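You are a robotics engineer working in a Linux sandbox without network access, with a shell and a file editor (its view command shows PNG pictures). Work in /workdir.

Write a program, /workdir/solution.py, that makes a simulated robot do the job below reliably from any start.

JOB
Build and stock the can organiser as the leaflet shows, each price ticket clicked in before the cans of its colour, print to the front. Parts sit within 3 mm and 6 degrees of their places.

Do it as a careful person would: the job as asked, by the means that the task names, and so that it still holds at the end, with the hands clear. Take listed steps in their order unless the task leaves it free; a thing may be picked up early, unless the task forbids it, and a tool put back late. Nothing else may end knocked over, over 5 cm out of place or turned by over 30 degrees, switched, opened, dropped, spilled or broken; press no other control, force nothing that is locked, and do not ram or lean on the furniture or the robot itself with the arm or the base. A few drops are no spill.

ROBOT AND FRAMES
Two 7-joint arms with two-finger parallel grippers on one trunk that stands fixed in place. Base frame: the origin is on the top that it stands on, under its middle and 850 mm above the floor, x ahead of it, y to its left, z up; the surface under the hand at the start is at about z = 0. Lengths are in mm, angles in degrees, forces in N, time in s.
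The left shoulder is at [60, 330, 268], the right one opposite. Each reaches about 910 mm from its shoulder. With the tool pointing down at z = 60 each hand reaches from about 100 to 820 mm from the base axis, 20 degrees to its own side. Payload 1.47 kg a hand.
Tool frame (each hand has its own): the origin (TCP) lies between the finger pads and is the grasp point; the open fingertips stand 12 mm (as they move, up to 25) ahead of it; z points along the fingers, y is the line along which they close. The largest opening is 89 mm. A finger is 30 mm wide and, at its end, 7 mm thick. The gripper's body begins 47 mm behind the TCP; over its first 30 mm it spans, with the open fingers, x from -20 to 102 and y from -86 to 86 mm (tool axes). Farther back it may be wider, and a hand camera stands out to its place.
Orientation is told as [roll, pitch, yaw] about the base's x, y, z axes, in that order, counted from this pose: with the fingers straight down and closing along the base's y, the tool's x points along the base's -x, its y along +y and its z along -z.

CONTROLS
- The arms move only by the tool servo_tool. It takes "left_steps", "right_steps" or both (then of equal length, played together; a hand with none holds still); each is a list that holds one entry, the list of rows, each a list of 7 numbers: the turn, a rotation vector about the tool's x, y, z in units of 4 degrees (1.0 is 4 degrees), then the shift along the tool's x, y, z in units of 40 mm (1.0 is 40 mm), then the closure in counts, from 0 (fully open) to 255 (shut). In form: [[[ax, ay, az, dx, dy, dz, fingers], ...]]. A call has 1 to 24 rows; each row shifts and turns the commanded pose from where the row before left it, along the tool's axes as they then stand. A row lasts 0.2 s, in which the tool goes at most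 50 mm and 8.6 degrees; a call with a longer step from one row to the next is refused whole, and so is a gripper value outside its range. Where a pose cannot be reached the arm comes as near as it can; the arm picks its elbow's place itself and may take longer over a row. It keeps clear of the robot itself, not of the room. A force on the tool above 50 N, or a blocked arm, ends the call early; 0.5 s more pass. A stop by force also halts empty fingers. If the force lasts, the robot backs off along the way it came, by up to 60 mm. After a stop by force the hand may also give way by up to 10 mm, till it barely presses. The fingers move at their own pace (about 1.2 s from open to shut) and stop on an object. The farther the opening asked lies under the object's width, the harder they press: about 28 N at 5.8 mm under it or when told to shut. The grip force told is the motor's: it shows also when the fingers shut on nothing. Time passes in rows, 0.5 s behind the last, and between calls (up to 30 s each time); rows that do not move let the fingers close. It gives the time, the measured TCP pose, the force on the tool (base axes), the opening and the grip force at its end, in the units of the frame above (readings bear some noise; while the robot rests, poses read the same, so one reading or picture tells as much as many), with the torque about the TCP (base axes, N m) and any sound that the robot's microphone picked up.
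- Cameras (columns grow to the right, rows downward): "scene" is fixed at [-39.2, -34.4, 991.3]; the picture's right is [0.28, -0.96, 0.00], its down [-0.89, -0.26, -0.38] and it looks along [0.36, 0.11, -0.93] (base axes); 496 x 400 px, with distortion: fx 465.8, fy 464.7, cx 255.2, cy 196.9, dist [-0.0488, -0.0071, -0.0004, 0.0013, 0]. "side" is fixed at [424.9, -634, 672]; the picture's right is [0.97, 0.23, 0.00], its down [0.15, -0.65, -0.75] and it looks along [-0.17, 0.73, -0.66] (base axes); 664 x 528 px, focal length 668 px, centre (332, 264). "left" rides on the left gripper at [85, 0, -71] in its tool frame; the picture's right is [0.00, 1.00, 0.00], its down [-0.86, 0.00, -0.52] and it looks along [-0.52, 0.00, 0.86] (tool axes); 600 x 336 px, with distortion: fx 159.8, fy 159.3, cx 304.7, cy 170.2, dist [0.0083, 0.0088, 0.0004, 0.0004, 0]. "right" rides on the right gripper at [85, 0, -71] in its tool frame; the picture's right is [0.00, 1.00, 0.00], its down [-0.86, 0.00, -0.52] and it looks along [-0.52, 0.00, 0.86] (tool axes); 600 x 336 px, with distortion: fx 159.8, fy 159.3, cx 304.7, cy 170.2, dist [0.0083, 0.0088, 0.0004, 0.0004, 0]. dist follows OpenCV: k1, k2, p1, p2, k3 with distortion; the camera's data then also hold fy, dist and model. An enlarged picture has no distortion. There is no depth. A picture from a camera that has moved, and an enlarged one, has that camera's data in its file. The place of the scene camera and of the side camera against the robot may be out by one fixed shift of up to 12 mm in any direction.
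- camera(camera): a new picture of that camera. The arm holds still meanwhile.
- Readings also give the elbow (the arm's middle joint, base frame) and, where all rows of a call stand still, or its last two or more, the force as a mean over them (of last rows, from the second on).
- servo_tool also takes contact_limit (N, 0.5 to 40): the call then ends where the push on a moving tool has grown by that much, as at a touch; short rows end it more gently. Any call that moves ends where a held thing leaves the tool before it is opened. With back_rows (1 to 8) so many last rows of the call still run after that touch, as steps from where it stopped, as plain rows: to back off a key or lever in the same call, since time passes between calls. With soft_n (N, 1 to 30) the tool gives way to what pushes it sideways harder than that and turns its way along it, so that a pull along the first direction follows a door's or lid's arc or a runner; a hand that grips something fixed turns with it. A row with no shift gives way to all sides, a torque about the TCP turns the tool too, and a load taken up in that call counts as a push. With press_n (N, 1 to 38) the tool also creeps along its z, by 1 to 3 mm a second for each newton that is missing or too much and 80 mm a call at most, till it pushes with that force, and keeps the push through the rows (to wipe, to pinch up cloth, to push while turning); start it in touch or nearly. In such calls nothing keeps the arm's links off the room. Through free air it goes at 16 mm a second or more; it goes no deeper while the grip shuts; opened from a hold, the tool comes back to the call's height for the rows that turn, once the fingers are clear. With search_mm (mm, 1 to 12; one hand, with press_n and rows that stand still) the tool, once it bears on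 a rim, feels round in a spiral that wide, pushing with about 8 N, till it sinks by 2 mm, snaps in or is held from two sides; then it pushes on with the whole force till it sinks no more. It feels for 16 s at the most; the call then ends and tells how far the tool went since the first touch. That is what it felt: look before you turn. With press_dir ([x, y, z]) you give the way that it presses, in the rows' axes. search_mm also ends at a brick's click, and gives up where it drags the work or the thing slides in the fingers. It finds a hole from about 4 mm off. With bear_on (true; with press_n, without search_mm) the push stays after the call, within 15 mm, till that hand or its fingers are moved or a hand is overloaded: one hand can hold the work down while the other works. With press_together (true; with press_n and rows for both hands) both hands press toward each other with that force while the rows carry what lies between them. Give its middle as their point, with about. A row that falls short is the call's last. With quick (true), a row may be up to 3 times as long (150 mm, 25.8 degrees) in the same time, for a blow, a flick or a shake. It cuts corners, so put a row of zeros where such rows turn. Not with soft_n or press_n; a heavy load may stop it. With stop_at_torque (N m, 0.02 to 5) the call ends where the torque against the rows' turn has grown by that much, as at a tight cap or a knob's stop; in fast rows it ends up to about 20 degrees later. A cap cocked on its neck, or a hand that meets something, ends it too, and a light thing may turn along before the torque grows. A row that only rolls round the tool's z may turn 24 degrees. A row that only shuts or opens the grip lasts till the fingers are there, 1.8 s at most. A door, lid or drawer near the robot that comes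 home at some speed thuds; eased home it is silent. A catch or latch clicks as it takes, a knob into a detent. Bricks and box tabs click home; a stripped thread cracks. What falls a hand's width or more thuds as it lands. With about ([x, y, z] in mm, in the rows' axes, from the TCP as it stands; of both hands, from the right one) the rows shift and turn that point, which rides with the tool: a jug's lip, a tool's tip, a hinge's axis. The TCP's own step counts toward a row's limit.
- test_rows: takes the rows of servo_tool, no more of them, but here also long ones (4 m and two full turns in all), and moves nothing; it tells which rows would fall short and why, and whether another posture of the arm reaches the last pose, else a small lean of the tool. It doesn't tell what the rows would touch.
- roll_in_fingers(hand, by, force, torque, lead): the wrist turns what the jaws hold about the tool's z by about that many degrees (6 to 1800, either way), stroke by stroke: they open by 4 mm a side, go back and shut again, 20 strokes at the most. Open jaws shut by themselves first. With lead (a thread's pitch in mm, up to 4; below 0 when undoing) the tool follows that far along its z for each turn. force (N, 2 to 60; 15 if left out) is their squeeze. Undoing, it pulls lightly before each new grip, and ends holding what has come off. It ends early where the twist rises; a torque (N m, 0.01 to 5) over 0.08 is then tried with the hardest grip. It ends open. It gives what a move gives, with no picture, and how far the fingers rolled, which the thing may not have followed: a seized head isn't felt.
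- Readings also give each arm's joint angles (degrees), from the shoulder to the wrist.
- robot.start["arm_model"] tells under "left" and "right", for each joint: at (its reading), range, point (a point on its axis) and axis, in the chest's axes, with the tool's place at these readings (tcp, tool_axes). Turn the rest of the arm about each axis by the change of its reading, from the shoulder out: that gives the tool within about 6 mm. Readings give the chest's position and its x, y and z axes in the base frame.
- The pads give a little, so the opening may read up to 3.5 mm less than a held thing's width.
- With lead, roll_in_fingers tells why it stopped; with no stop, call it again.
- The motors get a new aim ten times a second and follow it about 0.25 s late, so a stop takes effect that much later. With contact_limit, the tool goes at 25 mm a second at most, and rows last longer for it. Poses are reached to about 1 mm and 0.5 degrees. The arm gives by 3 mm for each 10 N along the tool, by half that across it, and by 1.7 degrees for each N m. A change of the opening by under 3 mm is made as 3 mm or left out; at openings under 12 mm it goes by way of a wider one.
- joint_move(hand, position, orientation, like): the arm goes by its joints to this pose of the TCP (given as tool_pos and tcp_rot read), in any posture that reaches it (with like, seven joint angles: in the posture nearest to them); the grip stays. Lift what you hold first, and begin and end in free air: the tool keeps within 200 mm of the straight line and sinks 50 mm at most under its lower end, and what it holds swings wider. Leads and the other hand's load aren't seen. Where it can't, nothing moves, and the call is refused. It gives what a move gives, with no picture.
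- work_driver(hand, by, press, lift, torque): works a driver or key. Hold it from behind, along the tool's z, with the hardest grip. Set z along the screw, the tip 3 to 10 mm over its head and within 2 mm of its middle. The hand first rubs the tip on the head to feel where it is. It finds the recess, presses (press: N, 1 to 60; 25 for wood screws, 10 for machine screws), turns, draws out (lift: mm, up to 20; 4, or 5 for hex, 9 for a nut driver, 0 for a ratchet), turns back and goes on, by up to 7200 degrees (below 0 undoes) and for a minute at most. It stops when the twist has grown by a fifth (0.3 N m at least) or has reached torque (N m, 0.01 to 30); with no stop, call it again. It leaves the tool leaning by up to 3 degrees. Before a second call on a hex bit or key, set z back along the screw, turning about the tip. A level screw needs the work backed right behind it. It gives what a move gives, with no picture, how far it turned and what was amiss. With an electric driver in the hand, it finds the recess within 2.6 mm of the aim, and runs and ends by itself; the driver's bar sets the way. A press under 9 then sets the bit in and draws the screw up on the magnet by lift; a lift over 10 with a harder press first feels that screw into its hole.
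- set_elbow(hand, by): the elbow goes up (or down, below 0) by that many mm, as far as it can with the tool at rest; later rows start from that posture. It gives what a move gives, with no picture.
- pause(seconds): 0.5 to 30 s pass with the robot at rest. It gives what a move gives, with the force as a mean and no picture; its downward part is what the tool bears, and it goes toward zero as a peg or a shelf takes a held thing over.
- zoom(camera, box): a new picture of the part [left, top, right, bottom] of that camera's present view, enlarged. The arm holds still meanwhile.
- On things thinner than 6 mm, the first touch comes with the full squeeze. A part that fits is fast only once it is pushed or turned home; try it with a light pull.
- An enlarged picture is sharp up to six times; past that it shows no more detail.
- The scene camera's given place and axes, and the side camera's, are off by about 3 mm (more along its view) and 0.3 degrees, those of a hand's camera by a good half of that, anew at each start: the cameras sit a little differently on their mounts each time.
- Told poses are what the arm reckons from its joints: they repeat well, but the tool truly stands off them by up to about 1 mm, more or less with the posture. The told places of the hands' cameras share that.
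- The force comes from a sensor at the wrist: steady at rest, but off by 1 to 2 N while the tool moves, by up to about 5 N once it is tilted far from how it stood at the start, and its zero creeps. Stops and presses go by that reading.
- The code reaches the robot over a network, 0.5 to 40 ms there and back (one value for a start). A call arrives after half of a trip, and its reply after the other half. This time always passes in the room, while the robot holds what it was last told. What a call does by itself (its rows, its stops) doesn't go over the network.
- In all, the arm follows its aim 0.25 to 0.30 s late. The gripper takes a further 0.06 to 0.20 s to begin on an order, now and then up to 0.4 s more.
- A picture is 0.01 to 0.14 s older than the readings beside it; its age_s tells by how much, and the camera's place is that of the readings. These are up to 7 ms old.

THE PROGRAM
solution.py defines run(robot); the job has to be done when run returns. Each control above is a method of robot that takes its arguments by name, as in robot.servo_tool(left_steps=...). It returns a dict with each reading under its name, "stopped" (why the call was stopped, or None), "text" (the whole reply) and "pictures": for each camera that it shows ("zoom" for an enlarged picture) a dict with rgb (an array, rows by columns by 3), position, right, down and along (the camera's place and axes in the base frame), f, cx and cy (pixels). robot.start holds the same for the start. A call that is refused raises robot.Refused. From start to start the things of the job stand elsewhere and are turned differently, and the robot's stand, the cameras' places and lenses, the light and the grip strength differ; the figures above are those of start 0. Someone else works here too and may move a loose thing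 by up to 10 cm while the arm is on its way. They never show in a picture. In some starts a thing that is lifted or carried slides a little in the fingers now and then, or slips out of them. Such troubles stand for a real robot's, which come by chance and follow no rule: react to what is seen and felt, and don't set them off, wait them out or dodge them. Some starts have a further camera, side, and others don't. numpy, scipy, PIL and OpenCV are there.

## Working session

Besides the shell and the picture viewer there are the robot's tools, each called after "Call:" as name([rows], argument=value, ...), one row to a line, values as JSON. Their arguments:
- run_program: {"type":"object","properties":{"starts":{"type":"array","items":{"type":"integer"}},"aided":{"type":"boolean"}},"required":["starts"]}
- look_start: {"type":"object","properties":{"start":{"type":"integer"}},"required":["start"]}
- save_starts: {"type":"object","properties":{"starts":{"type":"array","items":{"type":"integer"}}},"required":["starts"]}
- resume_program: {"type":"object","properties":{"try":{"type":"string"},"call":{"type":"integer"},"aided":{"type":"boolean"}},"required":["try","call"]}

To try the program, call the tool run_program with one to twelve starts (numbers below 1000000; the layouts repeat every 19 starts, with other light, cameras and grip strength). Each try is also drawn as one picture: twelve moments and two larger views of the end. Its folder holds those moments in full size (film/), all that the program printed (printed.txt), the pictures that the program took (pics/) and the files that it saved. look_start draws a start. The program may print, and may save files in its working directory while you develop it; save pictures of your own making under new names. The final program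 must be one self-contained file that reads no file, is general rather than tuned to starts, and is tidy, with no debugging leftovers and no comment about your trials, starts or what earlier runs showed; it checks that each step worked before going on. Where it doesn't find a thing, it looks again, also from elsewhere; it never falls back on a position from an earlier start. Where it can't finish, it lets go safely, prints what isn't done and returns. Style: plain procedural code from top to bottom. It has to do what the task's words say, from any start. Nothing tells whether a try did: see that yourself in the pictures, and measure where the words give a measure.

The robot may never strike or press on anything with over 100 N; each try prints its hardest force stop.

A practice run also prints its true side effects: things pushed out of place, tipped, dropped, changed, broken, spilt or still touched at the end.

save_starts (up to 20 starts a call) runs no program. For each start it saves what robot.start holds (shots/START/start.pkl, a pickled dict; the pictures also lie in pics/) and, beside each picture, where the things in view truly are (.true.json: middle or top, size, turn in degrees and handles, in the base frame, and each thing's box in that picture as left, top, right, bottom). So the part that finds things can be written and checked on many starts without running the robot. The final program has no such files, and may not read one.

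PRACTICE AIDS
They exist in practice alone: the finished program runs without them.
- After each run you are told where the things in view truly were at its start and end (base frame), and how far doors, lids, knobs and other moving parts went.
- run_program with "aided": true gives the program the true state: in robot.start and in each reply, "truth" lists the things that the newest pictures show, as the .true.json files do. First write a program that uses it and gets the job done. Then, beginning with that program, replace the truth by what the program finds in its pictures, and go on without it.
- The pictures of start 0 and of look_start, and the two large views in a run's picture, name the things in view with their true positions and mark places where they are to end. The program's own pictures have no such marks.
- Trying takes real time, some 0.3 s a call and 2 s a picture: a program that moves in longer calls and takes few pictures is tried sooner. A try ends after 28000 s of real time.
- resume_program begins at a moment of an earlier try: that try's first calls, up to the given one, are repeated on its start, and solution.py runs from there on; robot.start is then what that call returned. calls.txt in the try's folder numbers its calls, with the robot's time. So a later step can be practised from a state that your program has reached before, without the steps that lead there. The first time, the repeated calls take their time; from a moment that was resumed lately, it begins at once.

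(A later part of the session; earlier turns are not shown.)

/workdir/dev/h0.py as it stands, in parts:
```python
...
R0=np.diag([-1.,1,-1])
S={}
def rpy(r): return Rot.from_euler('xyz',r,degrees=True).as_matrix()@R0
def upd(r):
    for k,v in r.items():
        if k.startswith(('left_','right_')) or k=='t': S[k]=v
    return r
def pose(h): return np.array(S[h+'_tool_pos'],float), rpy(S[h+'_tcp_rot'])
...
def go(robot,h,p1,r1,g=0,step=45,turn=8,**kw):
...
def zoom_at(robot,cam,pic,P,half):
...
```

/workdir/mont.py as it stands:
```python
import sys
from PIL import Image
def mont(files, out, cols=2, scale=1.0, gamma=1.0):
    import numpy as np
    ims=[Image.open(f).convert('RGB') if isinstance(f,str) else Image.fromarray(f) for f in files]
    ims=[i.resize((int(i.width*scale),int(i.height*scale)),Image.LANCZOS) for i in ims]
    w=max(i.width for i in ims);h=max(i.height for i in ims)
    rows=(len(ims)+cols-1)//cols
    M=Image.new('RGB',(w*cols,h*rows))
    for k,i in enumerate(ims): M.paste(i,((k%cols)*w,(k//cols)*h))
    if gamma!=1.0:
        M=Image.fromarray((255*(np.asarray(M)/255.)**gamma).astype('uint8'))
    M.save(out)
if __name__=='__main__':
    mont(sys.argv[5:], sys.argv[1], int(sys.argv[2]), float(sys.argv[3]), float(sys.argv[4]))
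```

```bash
cd /workdir; cat runs/003_start0/printed.txt | cut -c1-330 | head -60; ls runs/003_start0/pics; cat runs/003_start0/calls.txt
```

```text
/workdir/runs/003_start0 ['.link', 'solution.py', 'printed.txt', 'pics']
right [330, 40, 240] [0, 0, 0] -> [329.8, 40.9, 240.1] [-0.1, -0.1, -0.1] [35.5, -2.6, 18.2, 117.7, 0.8, 64.8, -126.6] F [0.0, 0.2, -0.1] gap 88.7 0.2 None t 1.6 real 2.4 []
t: 1.6
left_tool_pos: [387.4, 253.0, 301.4]
left_tcp_rot: [0.0, 0.0, 0.0]
left_contact_force: [0.0, 0.1, -0.1]
left_wrist_torque: [-0.02, -0.01, 0.01]
left_finger_gap: 88.7
left_finger_force: 0.1
left_joint angles: [30.9, -28.9, -14.1, 131.1, -6.9, 77.2, -159.9]
left_elbow: [-17.0, 391.1, 549.1]
right_tool_pos: [329.8, 40.9, 240.1]
right_tcp_rot: [-0.1, -0.1, -0.1]
right_contact_force: [0.0, 0.2, -0.1]
right_wrist_torque: [-0.02, 0.01, -0.01]
right_finger_gap: 88.7
right_finger_force: 0.2
right_joint angles: [35.5, -2.6, 18.2, 117.7, 0.8, 64.8, -126.6]
right_elbow: [80.0, -295.0, 562.9]
right joints allow a turn about the tool's z of: [300.0, -40.0]
chest position: [0.2, 0.1, 267.9]
chest axes: [[1.0, 0.0, 0.0], [0.0, 1.0, 0.0], [0.0, 0.0, 1.0]]
right [345, 57, 170] [0, 25, 0] -> [345.3, 57.6, 170.5] [0.3, 25.1, 0.4] [31.0, 19.4, 16.3, 102.5, 13.3, 76.6, -138.2] F [0.1, 0.2, 0.7] gap 88.7 0.1 None t 3.0 real 2.4 []
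zoom right 1.98 times; it has an f, cx and cy of its own (332, 600, 3) real 0.7
zoom right 4.96 times; it has an f, cx and cy of its own (332, 600, 3) real 0.5
zoom right 4.95 times; it has an f, cx and cy of its own (332, 600, 3) real 0.5
zoom right 4.94 times; it has an f, cx and cy of its own (332, 600, 3) real 0.4
zoom right 4.94 times; it has an f, cx and cy of its own (332, 600, 3) real 0.4
right [345, 57, 240] [0, 0, 0] -> [344.4, 56.2, 239.5] [0.0, 0.0, -0.1] [35.9, 1.6, 17.9, 113.3, -0.5, 65.2, -125.8] F [-0.2, -0.2, -0.3] gap 88.7 0.2 None t 4.5 real 2.3 []
right [250, -150, 200] [0, 0, 0] -> [251.2, -150.0, 201.0] [0.0, 0.1, -0.1] [35.0, -42.3, 7.4, 156.6, 5.5, 65.5, -141.7] F [-0.2, 0.2, -0.3] gap 88.7 0.0 None t 7.0 real 4.8 []
zoom right 5.93 times; it has an f, cx and cy of its own (332, 600, 3) real 0.5
left [380, 200, 200] [0, 0, 80] -> [379.9, 200.1, 200.4] [0.0, 0.1, 80.0] [19.3, -22.5, 2.6, 143.8, 1.3, 58.7, -79.1] F [0.0, 0.8, 0.0] gap 88.7 0.1 None t 9.9 real 3.9 []
left [350, 150, 130] [0, 0, 90] -> [349.8, 150.3, 129.6] [0.1, -0.4, 89.8] [21.6, -16.3, 10.5, 151.0, 3.7, 45.4, -61.1] F [-0.4, 0.5, 0.2] gap 88.7 0.1 None t 11.0 real 2.2 []
zoom left 3.29 times; it has an f, cx and cy of its own (332, 600, 3) real 0.5
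zoom side 3.69 times; it has an f, cx and cy of its own (528, 664, 3) real 0.6
zoom side 3.69 times; it has an f, cx and cy of its own (528, 664, 3) real 0.6
zoom scene 2.70 times; it has an f, cx and cy of its own (394, 496, 3) real 0.5
zoom scene 2.68 times; it has an f, cx and cy of its own (394, 496, 3) real 0.5
[205, 307, 70] [0, 0, 90] 5 {'stopped': None, 'text': "left hand would fall short: row 2, 3, 4, 5 (row 2: the arm would meet the robot's body; short by 8.0 mm and 0.0 degrees; no clear posture reaches the last pose from here; it does with the tool turned by [0.0, 15.0, 0.0] degrees about the base axes)", 'left hand would fall sh
[205, 235, 70] [0, 0, 90] 4 {'stopped': None, 'text': 'every row is in reach', 'every row is in reach': '', 'pictures': {}} 0.4664723873138428
[205, 307, 70] [0, 0, -90] 6 {'stopped': None, 'text': "left hand would fall short: row 3, 4, 5, 6 (row 3: the arm would meet the robot's body; short by 11.0 mm and 9.0 degrees; no clear posture reaches the last pose from here; it does with the tool turned by [0.0, 15.0, 0.0] degrees about the base axes)", 'left hand would fall 
000_left.json
000_left.png
000_right.json
000_right.png
000_scene.json
000_scene.png
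000_side.json
000_side.png
003_right.json
003_right.png
004_zoom.json
004_zoom.png
005_zoom.json
005_zoom.png
006_zoom.json
006_zoom.png
007_zoom.json
007_zoom.png
008_zoom.json
008_zoom.png
012_right.json
012_right.png
013_zoom.json
013_zoom.png
016_left.json
016_left.png
017_zoom.json
017_zoom.png
018_side.json
018_side.png
019_zoom.json
019_zoom.png
020_zoom.json
020_zoom.png
021_scene.json
021_scene.png
022_zoom.json
022_zoom.png
023_zoom.json
023_zoom.png
1 1.6 s servo_tool
2 3.0 s servo_tool
3 3.0 s camera
4 3.0 s zoom
5 3.0 s zoom
6 3.1 s zoom
7 3.1 s zoom
8 3.1 s zoom
9 4.5 s servo_tool
10 7.0 s servo_tool
11 7.0 s camera
12 7.0 s zoom
13 9.9 s servo_tool
14 11.0 s servo_tool
15 11.1 s camera
16 11.1 s zoom
17 11.1 s camera
18 11.2 s zoom
19 11.2 s zoom
20 11.2 s camera
21 11.2 s zoom
22 11.3 s zoom
23 11.3 s test_rows
24 11.3 s test_rows
25 11.4 s test_rows
```

```bash
cd /workdir; P=runs/003_start0/pics; python3 mont.py v/a.png 3 1.05 0.7 $P/003_right.png $P/00[45678]_zoom.png $P/012_right.png $P/013_zoom.png $P/017_zoom.png; python3 mont.py v/b.png 3 0.9 0.8 $P/018_side.png $P/019_zoom.png $P/020_zoom.png $P/021_scene.png $P/022_zoom.png $P/023_zoom.png
```

```text
(no output)
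```

View /workdir/v/a.png

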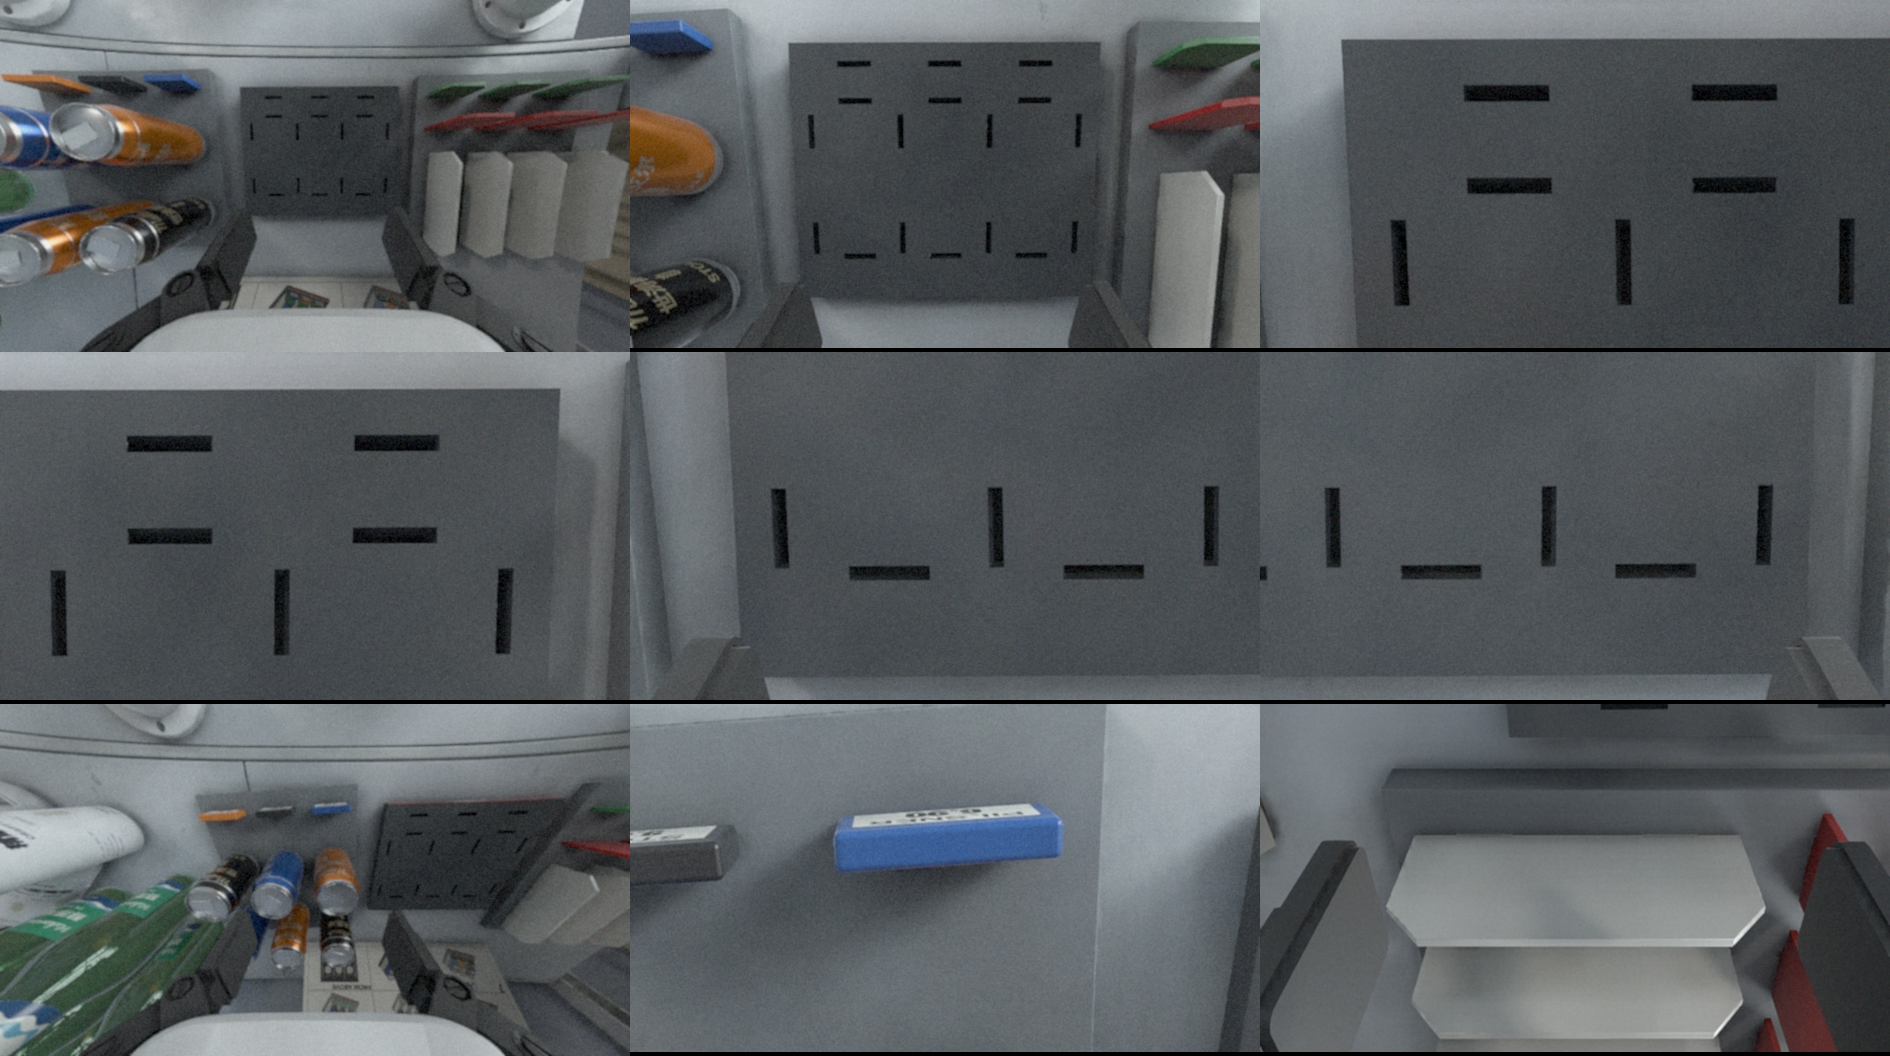

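View /workdir/v/b.png

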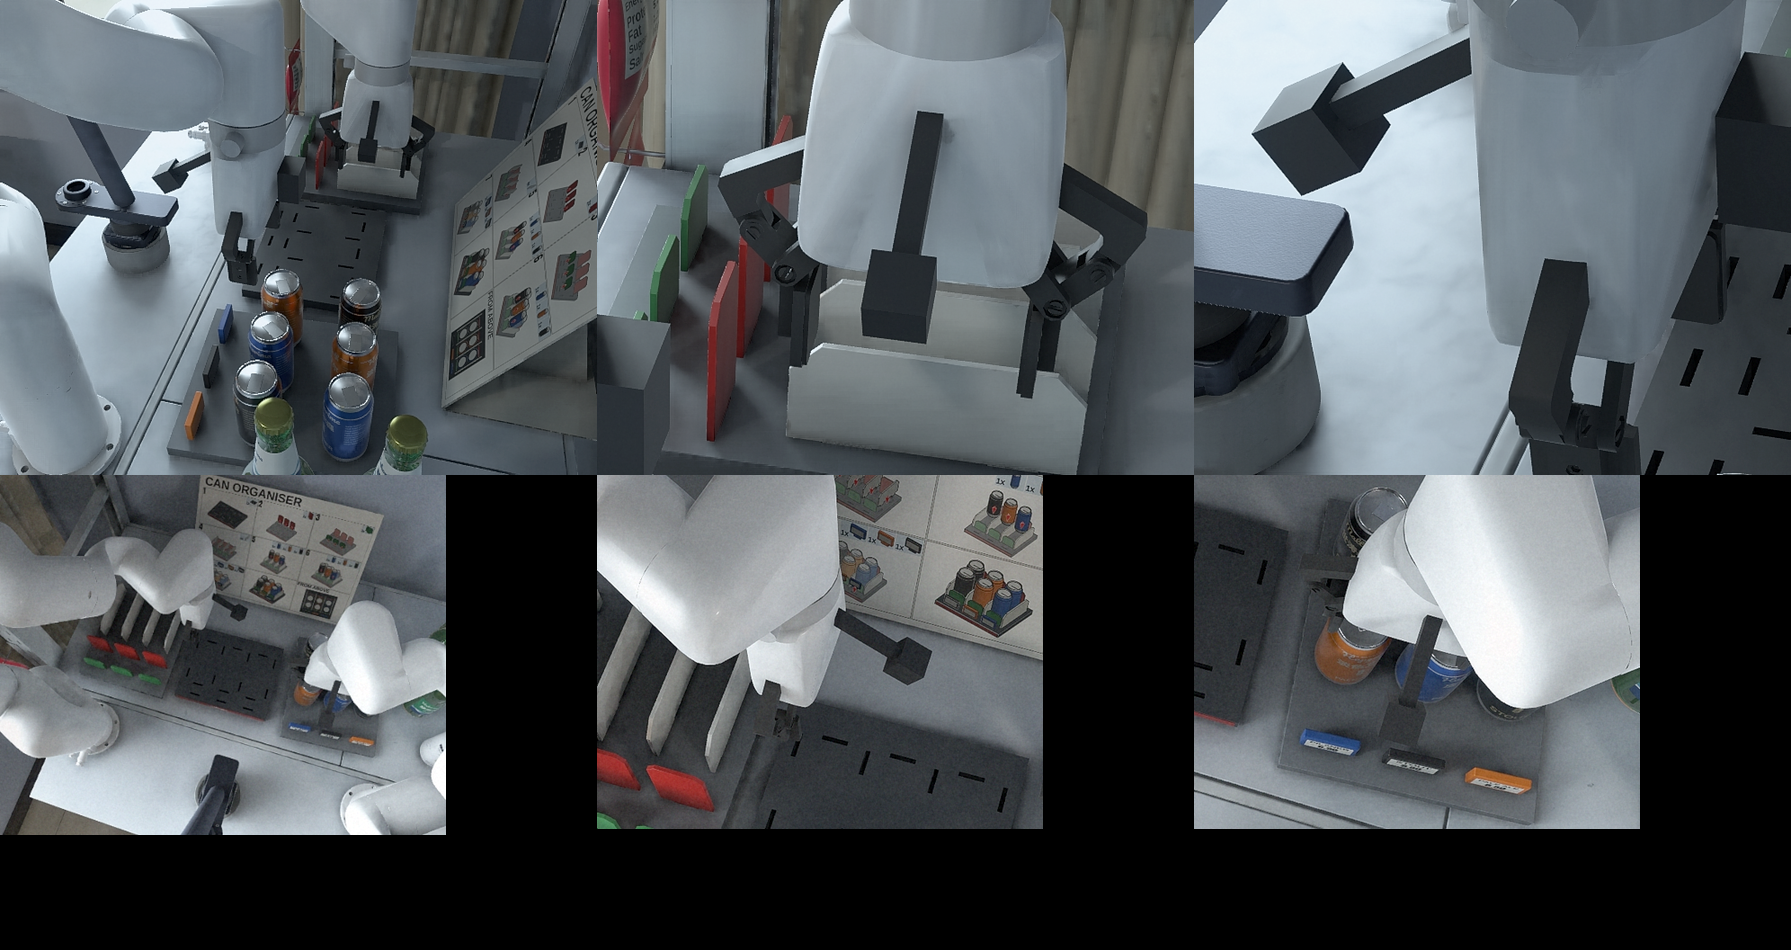

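```bash
cd /workdir; cat dev/h0.py > solution.py; cat >> solution.py <<'EOF'
def jm(robot,h,p,R,like=None):
    o=Rot.from_matrix(R@R0.T).as_euler('xyz',degrees=True)
    t=time.time()
    kw={} if like is None else {'like':like}
    try:
        r=upd(robot.joint_move(hand=h,position=list(map(float,p)),orientation=list(map(float,o)),**kw))
        print('jm',h,p,o,'->',r[h+'_tool_pos'],r[h+'_tcp_rot'],r[h+'_joint angles'],r['stopped'],r['t'],'real %.1f'%(time.time()-t))
    except robot.Refused as e: print('refused',e)
def run(robot):
    upd(robot.start)
    go(robot,'right',[350,-70,230],[0,0,0])
    R=Rot.from_euler('x',-59,degrees=True).as_matrix()@rpy([0,0,-90])
    jm(robot,'left',[350,170,215],R)
    for yaw,g in ((0,0),(-90,0),(-90,120),(-90,255),(-180,255)):
        p,Rr=pose('right')
        go(robot,'right',[350,-70,230],[0,0,yaw],g)
        upd(robot.servo_tool(right_steps=[[[0,0,0,0,0,0,g]]]))
        pic=robot.camera(camera='left')['pictures']['left']
        print(S['right_tool_pos'],S['right_tcp_rot'],S['right_finger_gap'],S['right_finger_force'])
        zoom_at(robot,'left',pic,[350,-70,330],130)
        zoom_at(robot,'left',pic,[350,-70,265],65)
    for g in (200,150,100,50,20,60,110,160,210,230,240):
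        r=upd(robot.servo_tool(right_steps=[[[0,0,0,0,0,0,g]]]))
        print(g,S['right_finger_gap'],S['right_finger_force'],S['t'])
EOF
```

```text
(no output)
```

Call:
run_program(starts=[0])

```text
start 0: the program ran to its end; ended at 32 s after 38 calls; force stops 0; side effects: none; picture: runs/004_start0/film.png
truly, at the start (base frame, mm): organiser base middle [287.0, 57.0, 9.0], turned -89.0 degrees; lane divider middle [355.0, 391.0, 39.0], turned 0.0 degrees; lane divider middle [355.0, 335.0, 39.0], turned 0.0 degrees; lane divider middle [355.0, 279.0, 39.0], turned 0.0 degrees; lane divider middle [355.0, 223.0, 39.0], turned 0.0 degrees; low stop middle [205.0, 379.0, 31.0], turned -90.0 degrees; low stop middle [205.0, 307.0, 31.0], turned -90.0 degrees; low stop middle [205.0, 235.0, 31.0], turned -90.0 degrees; tall stop middle [250.0, 379.0, 49.0], turned -90.0 degrees; tall stop middle [250.0, 307.0, 49.0], turned -90.0 degrees; tall stop middle [250.0, 235.0, 49.0], turned -90.0 degrees; stout can middle [285.0, -274.0, 72.0], turned 4.0 degrees; stout can middle [375.0, -124.0, 72.0], turned -21.0 degrees; pale ale can middle [276.0, -130.0, 72.0], turned 29.0 degrees; pale ale can middle [380.0, -196.0, 72.0], turned 4.0 degrees; pilsner can middle [280.0, -202.0, 72.0], turned 54.0 degrees
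truly, at the end (base frame, mm): organiser base middle [287.0, 57.0, 9.0], turned -89.0 degrees; lane divider middle [355.0, 391.0, 39.0], turned 0.0 degrees; lane divider middle [355.0, 335.0, 39.0], turned 0.0 degrees; lane divider middle [355.0, 279.0, 39.0], turned 0.0 degrees; lane divider middle [355.0, 223.0, 39.0], turned 0.0 degrees; low stop middle [205.0, 379.0, 31.0], turned -90.0 degrees; low stop middle [205.0, 307.0, 31.0], turned -90.0 degrees; low stop middle [205.0, 235.0, 31.0], turned -90.0 degrees; tall stop middle [250.0, 379.0, 49.0], turned -90.0 degrees; tall stop middle [250.0, 307.0, 49.0], turned -90.0 degrees; tall stop middle [250.0, 235.0, 49.0], turned -90.0 degrees; stout can middle [285.0, -274.0, 72.0], turned 4.0 degrees; stout can middle [375.0, -124.0, 72.0], turned -21.0 degrees; pale ale can middle [276.0, -130.0, 72.0], turned 29.0 degrees; pale ale can middle [380.0, -196.0, 72.0], turned 4.0 degrees; pilsner can middle [280.0, -202.0, 72.0], turned 54.0 degrees
right [350, -70, 230] [0, 0, 0] -> [349.4, -69.9, 229.5] [0.0, -0.2, -0.1] [29.9, -15.7, 11.2, 132.7, 3.3, 62.7, -140.7] F [-0.1, -0.3, -0.3] gap 88.7 0.1 None t 1.2 real 2.3 []
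jm left [350, 170, 215] [-1.90833281e-14 -5.90000000e+01 -9.00000000e+01] -> [349.6, 169.8, 214.7] [-0.4, -59.0, -89.6] [-12.5, -24.3, 5.6, 156.3, 63.6, 76.1, 49.2] None 6.0 real 8.4
right [350, -70, 230] [0, 0, 0] -> [350.1, -69.8, 229.9] [0.0, 0.0, 0.0] [29.9, -15.6, 11.1, 132.5, 3.3, 62.8, -140.9] F [0.1, -0.1, 0.0] gap 88.7 0.0 None t 6.7 real 1.5 []
[350.1, -69.8, 229.9] [0.0, 0.0, 0.0] 88.7 0.2
zoom left 2.29 times; it has an f, cx and cy of its own (332, 600, 3) real 1.0
zoom left 4.55 times; it has an f, cx and cy of its own (332, 600, 3) real 0.8
right [350, -70, 230] [0, 0, -90] -> [350.0, -70.2, 230.4] [-0.2, 0.1, -90.0] [19.3, -16.4, 20.7, 132.3, 6.6, 63.3, -53.8] F [0.0, -0.2, 0.0] gap 88.7 0.0 None t 10.5 real 5.8 []
[350.0, -70.1, 230.7] [-0.2, 0.1, -89.8] 88.7 0.0
zoom left 2.29 times; it has an f, cx and cy of its own (332, 600, 3) real 0.7
zoom left 4.55 times; it has an f, cx and cy of its own (332, 600, 3) real 0.8
right [350, -70, 230] [0, 0, -90] -> [349.8, -69.2, 229.4] [0.1, -0.1, -90.3] [19.3, -16.3, 21.0, 132.4, 6.4, 63.0, -53.1] F [0.0, 0.0, -0.3] gap 47.3 0.1 None t 12.6 real 2.0 []
[349.8, -69.2, 229.4] [0.1, -0.1, -90.3] 47.3 0.0
zoom left 2.29 times; it has an f, cx and cy of its own (332, 600, 3) real 0.7
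zoom left 4.55 times; it has an f, cx and cy of its own (332, 600, 3) real 0.7
right [350, -70, 230] [0, 0, -90] -> [350.1, -70.5, 230.6] [0.0, -0.1, -90.1] [19.3, -16.4, 20.8, 132.4, 6.3, 63.2, -53.4] F [-0.2, -0.1, -0.3] gap 0.0 15.5 None t 14.7 real 2.6 []
[350.1, -70.5, 230.5] [0.0, -0.1, -90.1] 0.0 16.1
zoom left 2.29 times; it has an f, cx and cy of its own (332, 600, 3) real 1.1
zoom left 4.55 times; it has an f, cx and cy of its own (332, 600, 3) real 0.8
right [350, -70, 230] [0, 0, -180] -> [350.2, -70.5, 229.9] [0.1, 0.0, 179.9] [7.5, -18.1, 31.5, 132.3, 10.3, 63.7, 33.2] F [0.1, -0.3, -0.1] gap 0.0 15.8 None t 18.5 real 6.3 []
[350.0, -70.4, 230.2] [0.1, 0.1, -179.9] 0.0 15.9
zoom left 2.29 times; it has an f, cx and cy of its own (332, 600, 3) real 0.7
zoom left 4.55 times; it has an f, cx and cy of its own (332, 600, 3) real 0.8
200 18.8 0.0 20.5
150 36.8 0.0 21.6
100 53.9 0.0 23.1
50 71.9 0.0 24.3
20 82.1 0.1 25.2
60 67.9 0.0 26.4
110 50.8 0.1 27.5
160 32.8 0.1 28.6
210 15.9 0.0 29.8
230 8.1 0.1 30.7
240 6.1 0.1 32.0
```

```bash
cd /workdir; R=$(ls -d runs/* | tail -1); cut -c1-250 $R/printed.txt | grep -v ^zoom; ls $R/pics/*png
```

```text
right [350, -70, 230] [0, 0, 0] -> [349.4, -69.9, 229.5] [0.0, -0.2, -0.1] [29.9, -15.7, 11.2, 132.7, 3.3, 62.7, -140.7] F [-0.1, -0.3, -0.3] gap 88.7 0.1 None t 1.2 real 2.3 []
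jm left [350, 170, 215] [-1.90833281e-14 -5.90000000e+01 -9.00000000e+01] -> [349.6, 169.8, 214.7] [-0.4, -59.0, -89.6] [-12.5, -24.3, 5.6, 156.3, 63.6, 76.1, 49.2] None 6.0 real 8.4
right [350, -70, 230] [0, 0, 0] -> [350.1, -69.8, 229.9] [0.0, 0.0, 0.0] [29.9, -15.6, 11.1, 132.5, 3.3, 62.8, -140.9] F [0.1, -0.1, 0.0] gap 88.7 0.0 None t 6.7 real 1.5 []
[350.1, -69.8, 229.9] [0.0, 0.0, 0.0] 88.7 0.2
right [350, -70, 230] [0, 0, -90] -> [350.0, -70.2, 230.4] [-0.2, 0.1, -90.0] [19.3, -16.4, 20.7, 132.3, 6.6, 63.3, -53.8] F [0.0, -0.2, 0.0] gap 88.7 0.0 None t 10.5 real 5.8 []
[350.0, -70.1, 230.7] [-0.2, 0.1, -89.8] 88.7 0.0
right [350, -70, 230] [0, 0, -90] -> [349.8, -69.2, 229.4] [0.1, -0.1, -90.3] [19.3, -16.3, 21.0, 132.4, 6.4, 63.0, -53.1] F [0.0, 0.0, -0.3] gap 47.3 0.1 None t 12.6 real 2.0 []
[349.8, -69.2, 229.4] [0.1, -0.1, -90.3] 47.3 0.0
right [350, -70, 230] [0, 0, -90] -> [350.1, -70.5, 230.6] [0.0, -0.1, -90.1] [19.3, -16.4, 20.8, 132.4, 6.3, 63.2, -53.4] F [-0.2, -0.1, -0.3] gap 0.0 15.5 None t 14.7 real 2.6 []
[350.1, -70.5, 230.5] [0.0, -0.1, -90.1] 0.0 16.1
right [350, -70, 230] [0, 0, -180] -> [350.2, -70.5, 229.9] [0.1, 0.0, 179.9] [7.5, -18.1, 31.5, 132.3, 10.3, 63.7, 33.2] F [0.1, -0.3, -0.1] gap 0.0 15.8 None t 18.5 real 6.3 []
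[350.0, -70.4, 230.2] [0.1, 0.1, -179.9] 0.0 15.9
200 18.8 0.0 20.5
150 36.8 0.0 21.6
100 53.9 0.0 23.1
50 71.9 0.0 24.3
20 82.1 0.1 25.2
60 67.9 0.0 26.4
110 50.8 0.1 27.5
160 32.8 0.1 28.6
210 15.9 0.0 29.8
230 8.1 0.1 30.7
240 6.1 0.1 32.0
runs/004_start0/pics/000_left.png
runs/004_start0/pics/000_right.png
runs/004_start0/pics/000_scene.png
runs/004_start0/pics/000_side.png
runs/004_start0/pics/006_left.png
runs/004_start0/pics/007_zoom.png
runs/004_start0/pics/008_zoom.png
runs/004_start0/pics/012_left.png
runs/004_start0/pics/013_zoom.png
runs/004_start0/pics/014_zoom.png
runs/004_start0/pics/017_left.png
runs/004_start0/pics/018_zoom.png
runs/004_start0/pics/019_zoom.png
runs/004_start0/pics/022_left.png
runs/004_start0/pics/023_zoom.png
runs/004_start0/pics/024_zoom.png
runs/004_start0/pics/028_left.png
runs/004_start0/pics/029_zoom.png
runs/004_start0/pics/030_zoom.png
```

```bash
cd /workdir; cat > dev/u.py <<'EOF'
import numpy as np, json, cv2
from PIL import Image
def load(f):
    f=f.replace('.png','')
    d=json.load(open(f+'.json'))
    d={k:(np.array(v,float) if isinstance(v,list) else v) for k,v in d.items()}
    d['rgb']=np.asarray(Image.open(f+'.png').convert('RGB'))
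    return d
def proj(pic,P):
    d=np.asarray(P,float)-pic['position']
    z=d@pic['along']; x=d@pic['right']/z; y=d@pic['down']/z
    if 'dist' in pic:
        k1,k2,p1,p2,k3=pic['dist']; r2=x*x+y*y; s=1+k1*r2+k2*r2*r2+k3*r2**3
        x,y=x*s+2*p1*x*y+p2*(r2+2*x*x), y*s+p1*(r2+2*y*y)+2*p2*x*y
    return np.stack([x*pic['f']+pic['cx'], y*pic.get('fy',pic['f'])+pic['cy']],-1)
def ortho(pic,o,a,b,ar,br,res):
    A,B=np.meshgrid(np.arange(ar[0],ar[1],res),np.arange(br[0],br[1],res))
    P=np.array(o,float)+A[...,None]*np.array(a,float)+B[...,None]*np.array(b,float)
    uv=proj(pic,P).astype('f4')
    return cv2.remap(pic['rgb'],uv[...,0],uv[...,1],cv2.INTER_LINEAR)
def grid(im,ar,br,res,step=10,gamma=0.6):
    im=(255*(im/255.)**gamma).astype('u1').copy(); ov=im.copy()
    for v in range(int(np.ceil(ar[0]/step))*step,int(ar[1]),step):
        x=int(round((v-ar[0])/res)); cv2.line(ov,(x,0),(x,im.shape[0]),(255,255,0),1)
    for v in range(int(np.ceil(br[0]/step))*step,int(br[1]),step):
        y=int(round((v-br[0])/res)); cv2.line(ov,(0,y),(im.shape[1],y),(255,255,0),1)
    im=cv2.addWeighted(im,0.72,ov,0.28,0)
    for v in range(int(np.ceil(ar[0]/step))*step,int(ar[1]),step):
        if v%(2*step)==0: cv2.putText(im,str(v),(int((v-ar[0])/res)-8,12),0,0.38,(255,0,0),1)
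    for v in range(int(np.ceil(br[0]/step))*step,int(br[1]),step):
        if v%(2*step)==0: cv2.putText(im,str(v),(0,int((v-br[0])/res)+4),0,0.38,(255,0,0),1)
    return im
def ray(pic,u,v):
    if 'dist' in pic:
        K=np.array([[pic['f'],0,pic['cx']],[0,pic.get('fy',pic['f']),pic['cy']],[0,0,1]])
        x,y=cv2.undistortPoints(np.array([[[u,v]]],float),K,np.array(pic['dist']))[0,0]
    else: x,y=(u-pic['cx'])/pic['f'],(v-pic['cy'])/pic['f']
    d=pic['right']*x+pic['down']*y+pic['along']
    return d/np.linalg.norm(d)
def onz(pic,u,v,z):
    d=ray(pic,u,v); return pic['position']+d*(z-pic['position'][2])/d[2]
EOF
python3 - <<'EOF'
import sys; sys.path[:0]=['dev','.']
from u import *; from mont import mont
P='runs/004_start0/pics/'
ims=[]
for n in ('007','013','023'):
    pic=load(P+n+'_zoom'); ar=(-130,130); br=(-240,40)
    ims.append(grid(ortho(pic,[350,-70,230],[1,0,0],[0,0,-1],ar,br,0.45),ar,br,0.45))
for n in ('008','019','024'):
    pic=load(P+n+'_zoom'); ar=(-75,75); br=(-90,35)
    ims.append(grid(ortho(pic,[350,-70,230],[1,0,0],[0,0,-1],ar,br,0.26),ar,br,0.26))
mont(ims,'v/a.png',3)
EOF
```

```text
(no output)
```

View /workdir/v/a.png

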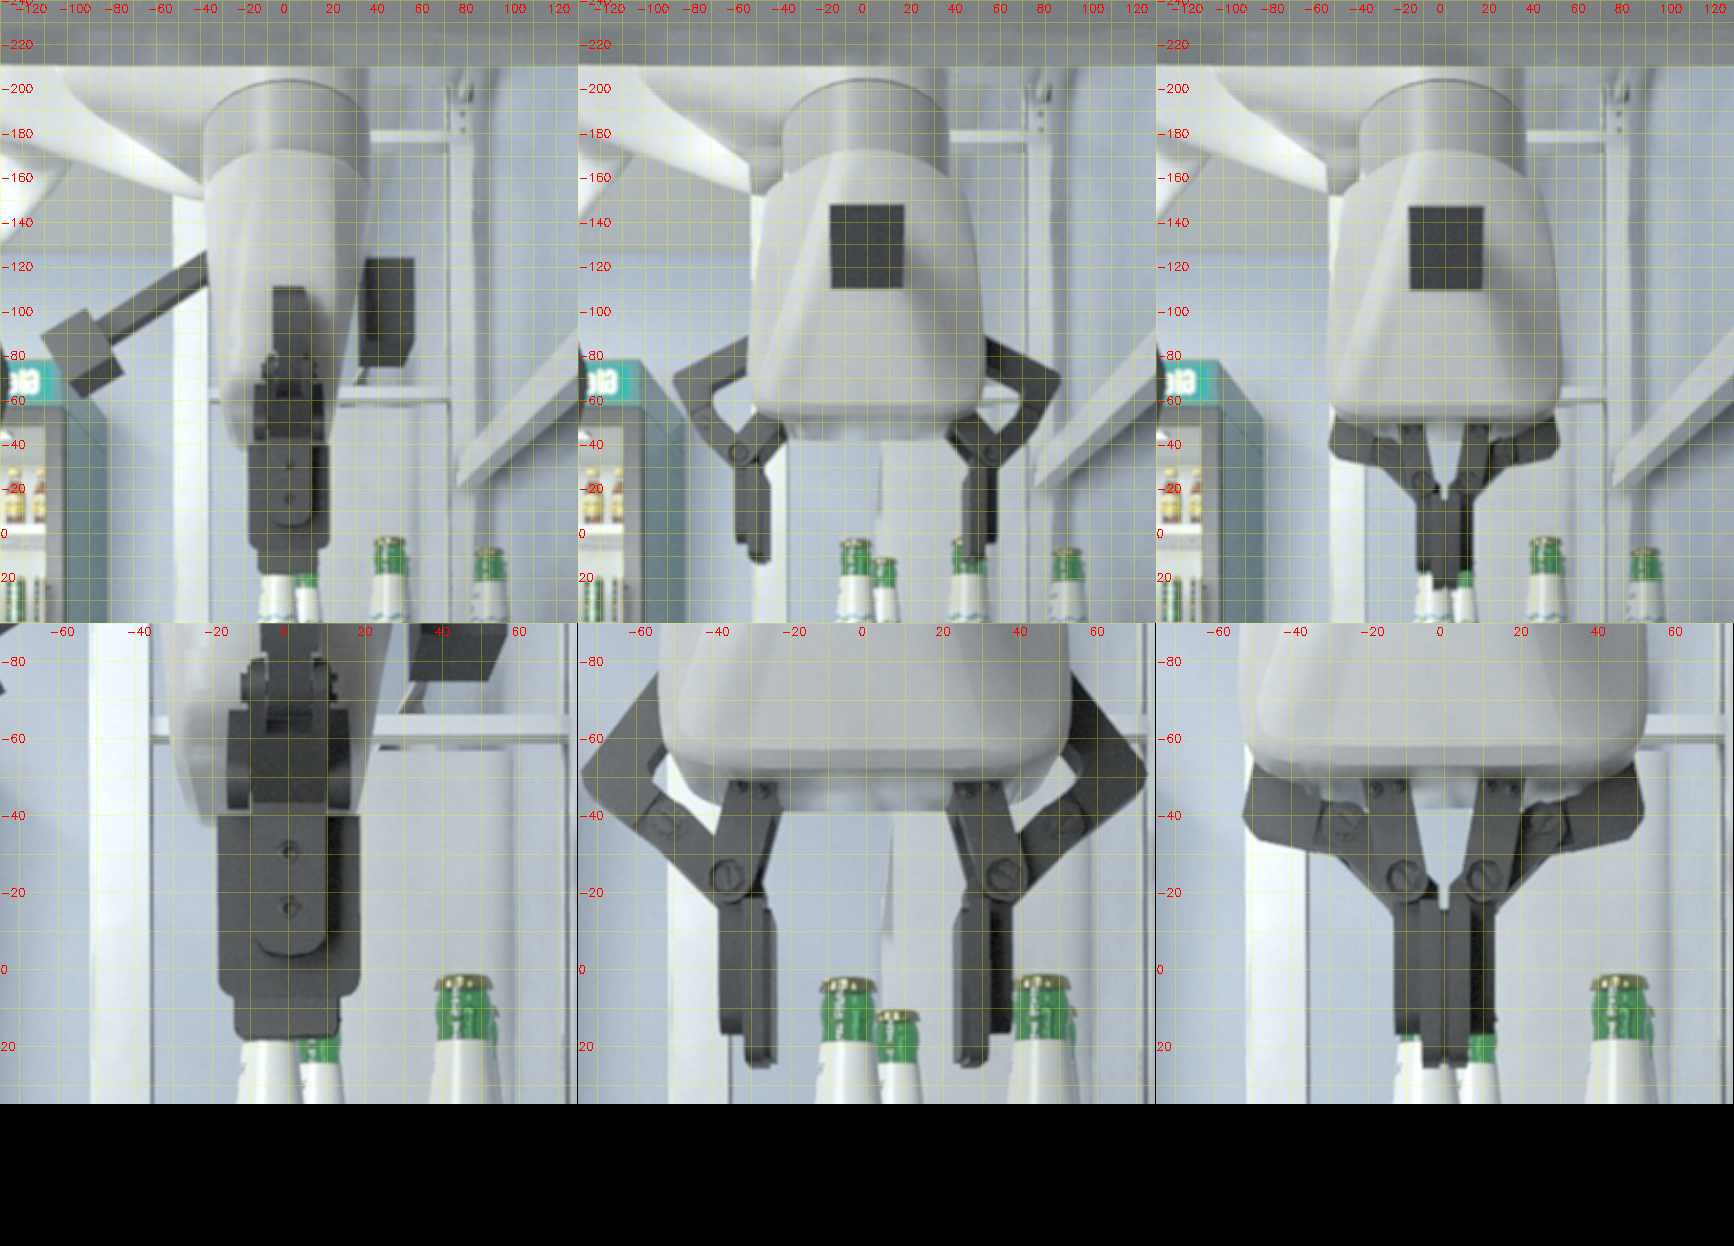

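```bash
cd /workdir; python3 - <<'EOF'
import sys; sys.path[:0]=['dev','.']
from u import *; from mont import mont
P='runs/003_start0/pics/'
from scipy import ndimage as ni
for n in ('004','005','006','007','008'):
    pic=load(P+n+'_zoom'); 
    a=np.radians(1.0); ex=[np.cos(a),np.sin(a),0]; ey=[-np.sin(a),np.cos(a),0]
    res=0.1; ar=(-110,110); br=(-125,125)
    im=ortho(pic,[287,57,18],ex,ey,ar,br,res)
    g=cv2.GaussianBlur(im.mean(2).astype('f4'),(0,0),2)
    bg=cv2.medianBlur(cv2.resize(g,None,fx=.1,fy=.1).astype('u1'),21); bg=cv2.resize(bg,g.shape[::-1]).astype('f4')
    m=(g<0.62*bg)&(g>0)
    lab,k=ni.label(m)
    print(n)
    for i,sl in enumerate(ni.find_objects(lab)):
        mm=lab[sl]==i+1
        if 6000<mm.sum()<15000:
            yy,xx=np.nonzero(mm); x=(xx+sl[1].start)*res+ar[0]; y=(yy+sl[0].start)*res+br[0]
            print('  %.2f %.2f  size %.2f %.2f'%(x.mean(),y.mean(),x.std()*12**.5,y.std()*12**.5))
    if n=='004':
        res=0.3; Image.fromarray(grid(ortho(pic,[287,57,18],ex,ey,ar,br,res),ar,br,res)).save('v/a.png')
EOF
```

```text
004
  46.45 -100.64  size 24.24 4.26
  -33.35 -99.80  size 24.29 4.13
  60.79 -67.91  size 4.22 24.30
  -54.88 -66.67  size 4.25 24.31
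  -80.89 -66.40  size 4.28 24.11
  47.18 -34.74  size 23.87 4.29
  -32.77 -33.92  size 24.19 4.40
  61.33 -1.81  size 3.96 23.67
  -54.20 -0.68  size 4.22 24.10
  -80.12 -0.57  size 4.41 23.96
  48.01 30.89  size 24.08 4.24
  -31.54 31.91  size 24.48 4.24
  62.22 63.91  size 4.25 24.19
  -53.43 64.94  size 4.34 24.17
  -79.30 65.23  size 4.37 24.08
  48.54 96.67  size 24.74 4.33
  -31.29 97.53  size 24.36 4.30
005
  -106.51 -47.65  size 2.45 155.00
  -33.28 -100.02  size 24.78 4.47
  -54.84 -66.93  size 4.55 24.63
  -80.73 -66.55  size 4.59 24.59
  -32.56 -34.26  size 24.67 4.48
  -54.01 -1.26  size 4.48 24.12
  -79.87 -0.81  size 4.57 24.66
  -31.74 31.39  size 24.82 4.42
006
  -105.10 41.84  size 2.72 170.77
  -32.63 -34.10  size 24.66 4.44
  -54.15 -0.94  size 4.47 24.57
  -80.02 -0.67  size 4.54 24.49
  -31.94 31.57  size 24.68 4.38
  -53.35 64.69  size 4.50 24.55
  -79.22 64.94  size 4.51 24.45
  -31.10 97.21  size 24.68 4.43
007
  -6.88 -47.20  size 2.73 159.32
  46.16 -100.25  size 24.44 4.42
  60.58 -67.42  size 4.40 24.70
  46.89 -34.31  size 24.71 4.39
  61.32 -1.56  size 4.43 24.64
  47.62 31.46  size 24.68 4.36
  50.04 46.98  size 86.98 0.81
008
  103.18 20.85  size 2.65 143.68
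  -5.47 41.35  size 2.99 169.51
  47.05 -33.84  size 24.65 4.47
  61.43 -0.94  size 4.40 24.63
  47.77 32.19  size 24.74 4.36
  62.18 65.04  size 4.38 24.74
  48.50 98.29  size 24.73 4.49
```

```bash
cd /workdir; cat dev/h0.py > solution.py; cat >> solution.py <<'EOF'
def run(robot):
    upd(robot.start)
    go(robot,'right',[420,-20,260],[0,-20,0])
    pic=robot.camera(camera='right')['pictures']['right']
    zoom_at(robot,'right',pic,[490,-30,40],50)
    zoom_at(robot,'right',pic,[490,80,40],50)
    zoom_at(robot,'right',pic,[530,-30,120],50)
    zoom_at(robot,'right',pic,[560,-30,190],50)
    go(robot,'right',[400,-150,260],[0,0,0])
    go(robot,'left',[355,223,150],[0,0,0],170)
    go(robot,'left',[355,223,72],[0,0,0],170)
    pic=robot.camera(camera='left')['pictures']['left']
    r=upd(robot.servo_tool(left_steps=[[[0,0,0,0,0,0,255]]])); print(r['text'])
    for i in range(4):
        r=upd(robot.servo_tool(left_steps=[[[0,0,0,0,0,-.1,255]]])); print(r['left_tool_pos'],r['left_contact_force'],r['left_finger_gap'],r['text'][-60:])
    go(robot,'left',[355,223,170],[0,0,0],255)
    go(robot,'left',[300,120,170],[0,0,0],255)
    pic=robot.camera(camera='left')['pictures']['left']
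    zoom_at(robot,'left',pic,[270,120,130],90)
    pic=robot.camera(camera='side')['pictures']['side']
    zoom_at(robot,'side',pic,[300,120,140],70)
    go(robot,'right',[310,-100,200],[45,0,0] ,0)
    pic=robot.camera(camera='right')['pictures']['right']
    zoom_at(robot,'right',pic,[300,120,140],65)
EOF
```

```text
(no output)
```

Call:
run_program(starts=[0])

```text
start 0: the program ran to its end; ended at 14 s after 24 calls; force stops 0; side effects: lane divider4 is still touched; picture: runs/005_start0/film.png
truly, at the start (base frame, mm): organiser base middle [287.0, 57.0, 9.0], turned -89.0 degrees; lane divider middle [355.0, 391.0, 39.0], turned 0.0 degrees; lane divider middle [355.0, 335.0, 39.0], turned 0.0 degrees; lane divider middle [355.0, 279.0, 39.0], turned 0.0 degrees; lane divider middle [355.0, 223.0, 39.0], turned 0.0 degrees; low stop middle [205.0, 379.0, 31.0], turned -90.0 degrees; low stop middle [205.0, 307.0, 31.0], turned -90.0 degrees; low stop middle [205.0, 235.0, 31.0], turned -90.0 degrees; tall stop middle [250.0, 379.0, 49.0], turned -90.0 degrees; tall stop middle [250.0, 307.0, 49.0], turned -90.0 degrees; tall stop middle [250.0, 235.0, 49.0], turned -90.0 degrees; stout can middle [285.0, -274.0, 72.0], turned 4.0 degrees; stout can middle [375.0, -124.0, 72.0], turned -21.0 degrees; pale ale can middle [276.0, -130.0, 72.0], turned 29.0 degrees; pale ale can middle [380.0, -196.0, 72.0], turned 4.0 degrees; pilsner can middle [280.0, -202.0, 72.0], turned 54.0 degrees
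truly, at the end (base frame, mm): organiser base middle [287.0, 57.0, 9.0], turned -89.0 degrees; lane divider middle [355.0, 391.0, 39.0], turned 0.0 degrees; lane divider middle [355.0, 335.0, 39.0], turned 0.0 degrees; lane divider middle [355.0, 279.0, 39.0], turned 0.0 degrees; lane divider middle [299.0, 120.0, 136.0], turned 0.0 degrees; low stop middle [205.0, 379.0, 31.0], turned -90.0 degrees; low stop middle [205.0, 307.0, 31.0], turned -90.0 degrees; low stop middle [205.0, 235.0, 31.0], turned -90.0 degrees; tall stop middle [250.0, 379.0, 49.0], turned -90.0 degrees; tall stop middle [250.0, 307.0, 49.0], turned -90.0 degrees; tall stop middle [250.0, 235.0, 49.0], turned -90.0 degrees; stout can middle [285.0, -274.0, 72.0], turned 4.0 degrees; stout can middle [375.0, -124.0, 72.0], turned -21.0 degrees; pale ale can middle [276.0, -130.0, 72.0], turned 29.0 degrees; pale ale can middle [380.0, -196.0, 72.0], turned 4.0 degrees; pilsner can middle [280.0, -202.0, 72.0], turned 54.0 degrees
00.4, -149.9, 260.3] [0.0, -0.4, 0.1] [26.8, -17.7, 1.1, 129.7, 0.1, 67.6, -152.3] F [0.1, 0.1, -0.3] gap 88.7 0.1 None t 2.7 real 2.1 []
left [355, 223, 150] [0, 0, 0] -> [354.9, 222.9, 150.0] [0.0, 0.0, 0.1] [32.6, -25.3, -12.7, 154.4, -7.0, 50.6, -154.3] F [0.0, 0.4, 0.0] gap 29.3 0.0 None t 4.0 real 2.5 []
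left [355, 223, 72] [0, 0, 0] -> [354.9, 222.8, 72.7] [0.0, 0.1, 0.2] [33.6, -13.0, -14.8, 159.7, -5.9, 33.0, -155.6] F [0.1, 0.2, -0.4] gap 29.3 0.1 None t 4.9 real 1.7 []
t: 6.5
left_tool_pos: [355.2, 223.3, 72.4]
left_tcp_rot: [-0.1, 0.1, 0.1]
left_contact_force: [0.0, -0.4, -0.2]
left_mean force: [-0.09, 0.04, -0.2]
left_wrist_torque: [-0.08, -0.01, -0.03]
left_finger_gap: 4.1
left_finger_force: 25.3
left_joint angles: [33.6, -13.0, -14.9, 159.8, -5.9, 32.9, -155.9]
left_elbow: [53.7, 350.0, 565.0]
right_tool_pos: [400.5, -149.6, 260.2]
right_tcp_rot: [-0.2, -0.3, 0.1]
right_contact_force: [0.1, 0.1, -0.2]
right_mean force: [0.08, 0.09, -0.13]
right_wrist_torque: [0.0, 0.02, 0.0]
right_finger_gap: 88.7
right_finger_force: 0.0
right_joint angles: [26.8, -17.5, 1.2, 129.4, 0.0, 67.8, -152.2]
right_elbow: [26.0, -345.9, 563.0]
left joints allow a turn about the tool's z of: [20.0, -360.0]
chest position: [0.2, 0.1, 267.9]
chest axes: [[1.0, 0.0, 0.0], [0.0, 1.0, 0.0], [0.0, 0.0, 1.0]]
[354.8, 223.3, 76.6] [-0.2, 0.0, -0.4] 4.1 st axes: [[1.0, 0.0, 0.0], [0.0, 1.0, 0.0], [0.0, 0.0, 1.0]]
[354.7, 223.3, 80.1] [0.1, 0.4, -0.6] 4.1 st axes: [[1.0, 0.0, 0.0], [0.0, 1.0, 0.0], [0.0, 0.0, 1.0]]
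[355.4, 223.7, 84.9] [-0.2, 0.3, -0.5] 4.1 st axes: [[1.0, 0.0, 0.0], [0.0, 1.0, 0.0], [0.0, 0.0, 1.0]]
[355.2, 223.8, 88.5] [-0.2, 0.3, -0.4] 4.1 st axes: [[1.0, 0.0, 0.0], [0.0, 1.0, 0.0], [0.0, 0.0, 1.0]]
left [355, 223, 170] [0, 0, 0] -> [354.7, 222.9, 169.6] [0.0, 0.0, 0.1] [32.9, -27.5, -12.6, 152.4, -7.0, 54.7, -154.1] F [0.0, 0.1, -0.7] gap 4.1 25.8 None t 10.4 real 3.0 []
left [300, 120, 170] [0, 0, 0] -> [299.2, 119.1, 170.2] [0.0, -0.3, -0.2] [41.9, -26.0, -0.3, 151.9, -0.5, 53.9, -138.3] F [0.1, 0.2, -0.4] gap 4.1 25.5 None t 11.5 real 3.6 []
zoom left 3.28 times; it has an f, cx and cy of its own (332, 600, 3) real 0.7
zoom side 4.71 times; it has an f, cx and cy of its own (528, 664, 3) real 0.7
right [310, -100, 200] [45, 0, 0] -> [311.3, -99.9, 201.2] [45.1, 0.2, -0.1] [58.3, -44.4, -35.9, 166.3, 28.7, 33.4, -175.2] F [0.2, 0.1, -0.6] gap 88.7 0.0 None t 14.2 real 8.2 []
zoom right 4.54 times; it has an f, cx and cy of its own (332, 600, 3) real 0.6
```

```bash
cd /workdir; R=$(ls -d runs/* | tail -1); ls $R/pics/*png | tr '\n' ' ';  python3 mont.py v/a.png 3 1.0 0.7 $(ls $R/pics/*png | tail -n +5)
```

```text
runs/005_start0/pics/000_left.png runs/005_start0/pics/000_right.png runs/005_start0/pics/000_scene.png runs/005_start0/pics/000_side.png runs/005_start0/pics/002_right.png runs/005_start0/pics/003_zoom.png runs/005_start0/pics/004_zoom.png runs/005_start0/pics/005_zoom.png runs/005_start0/pics/006_zoom.png runs/005_start0/pics/010_left.png runs/005_start0/pics/020_left.png runs/005_start0/pics/021_zoom.png runs/005_start0/pics/022_side.png runs/005_start0/pics/023_zoom.png runs/005_start0/pics/025_right.png runs/005_start0/pics/026_zoom.png 
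```

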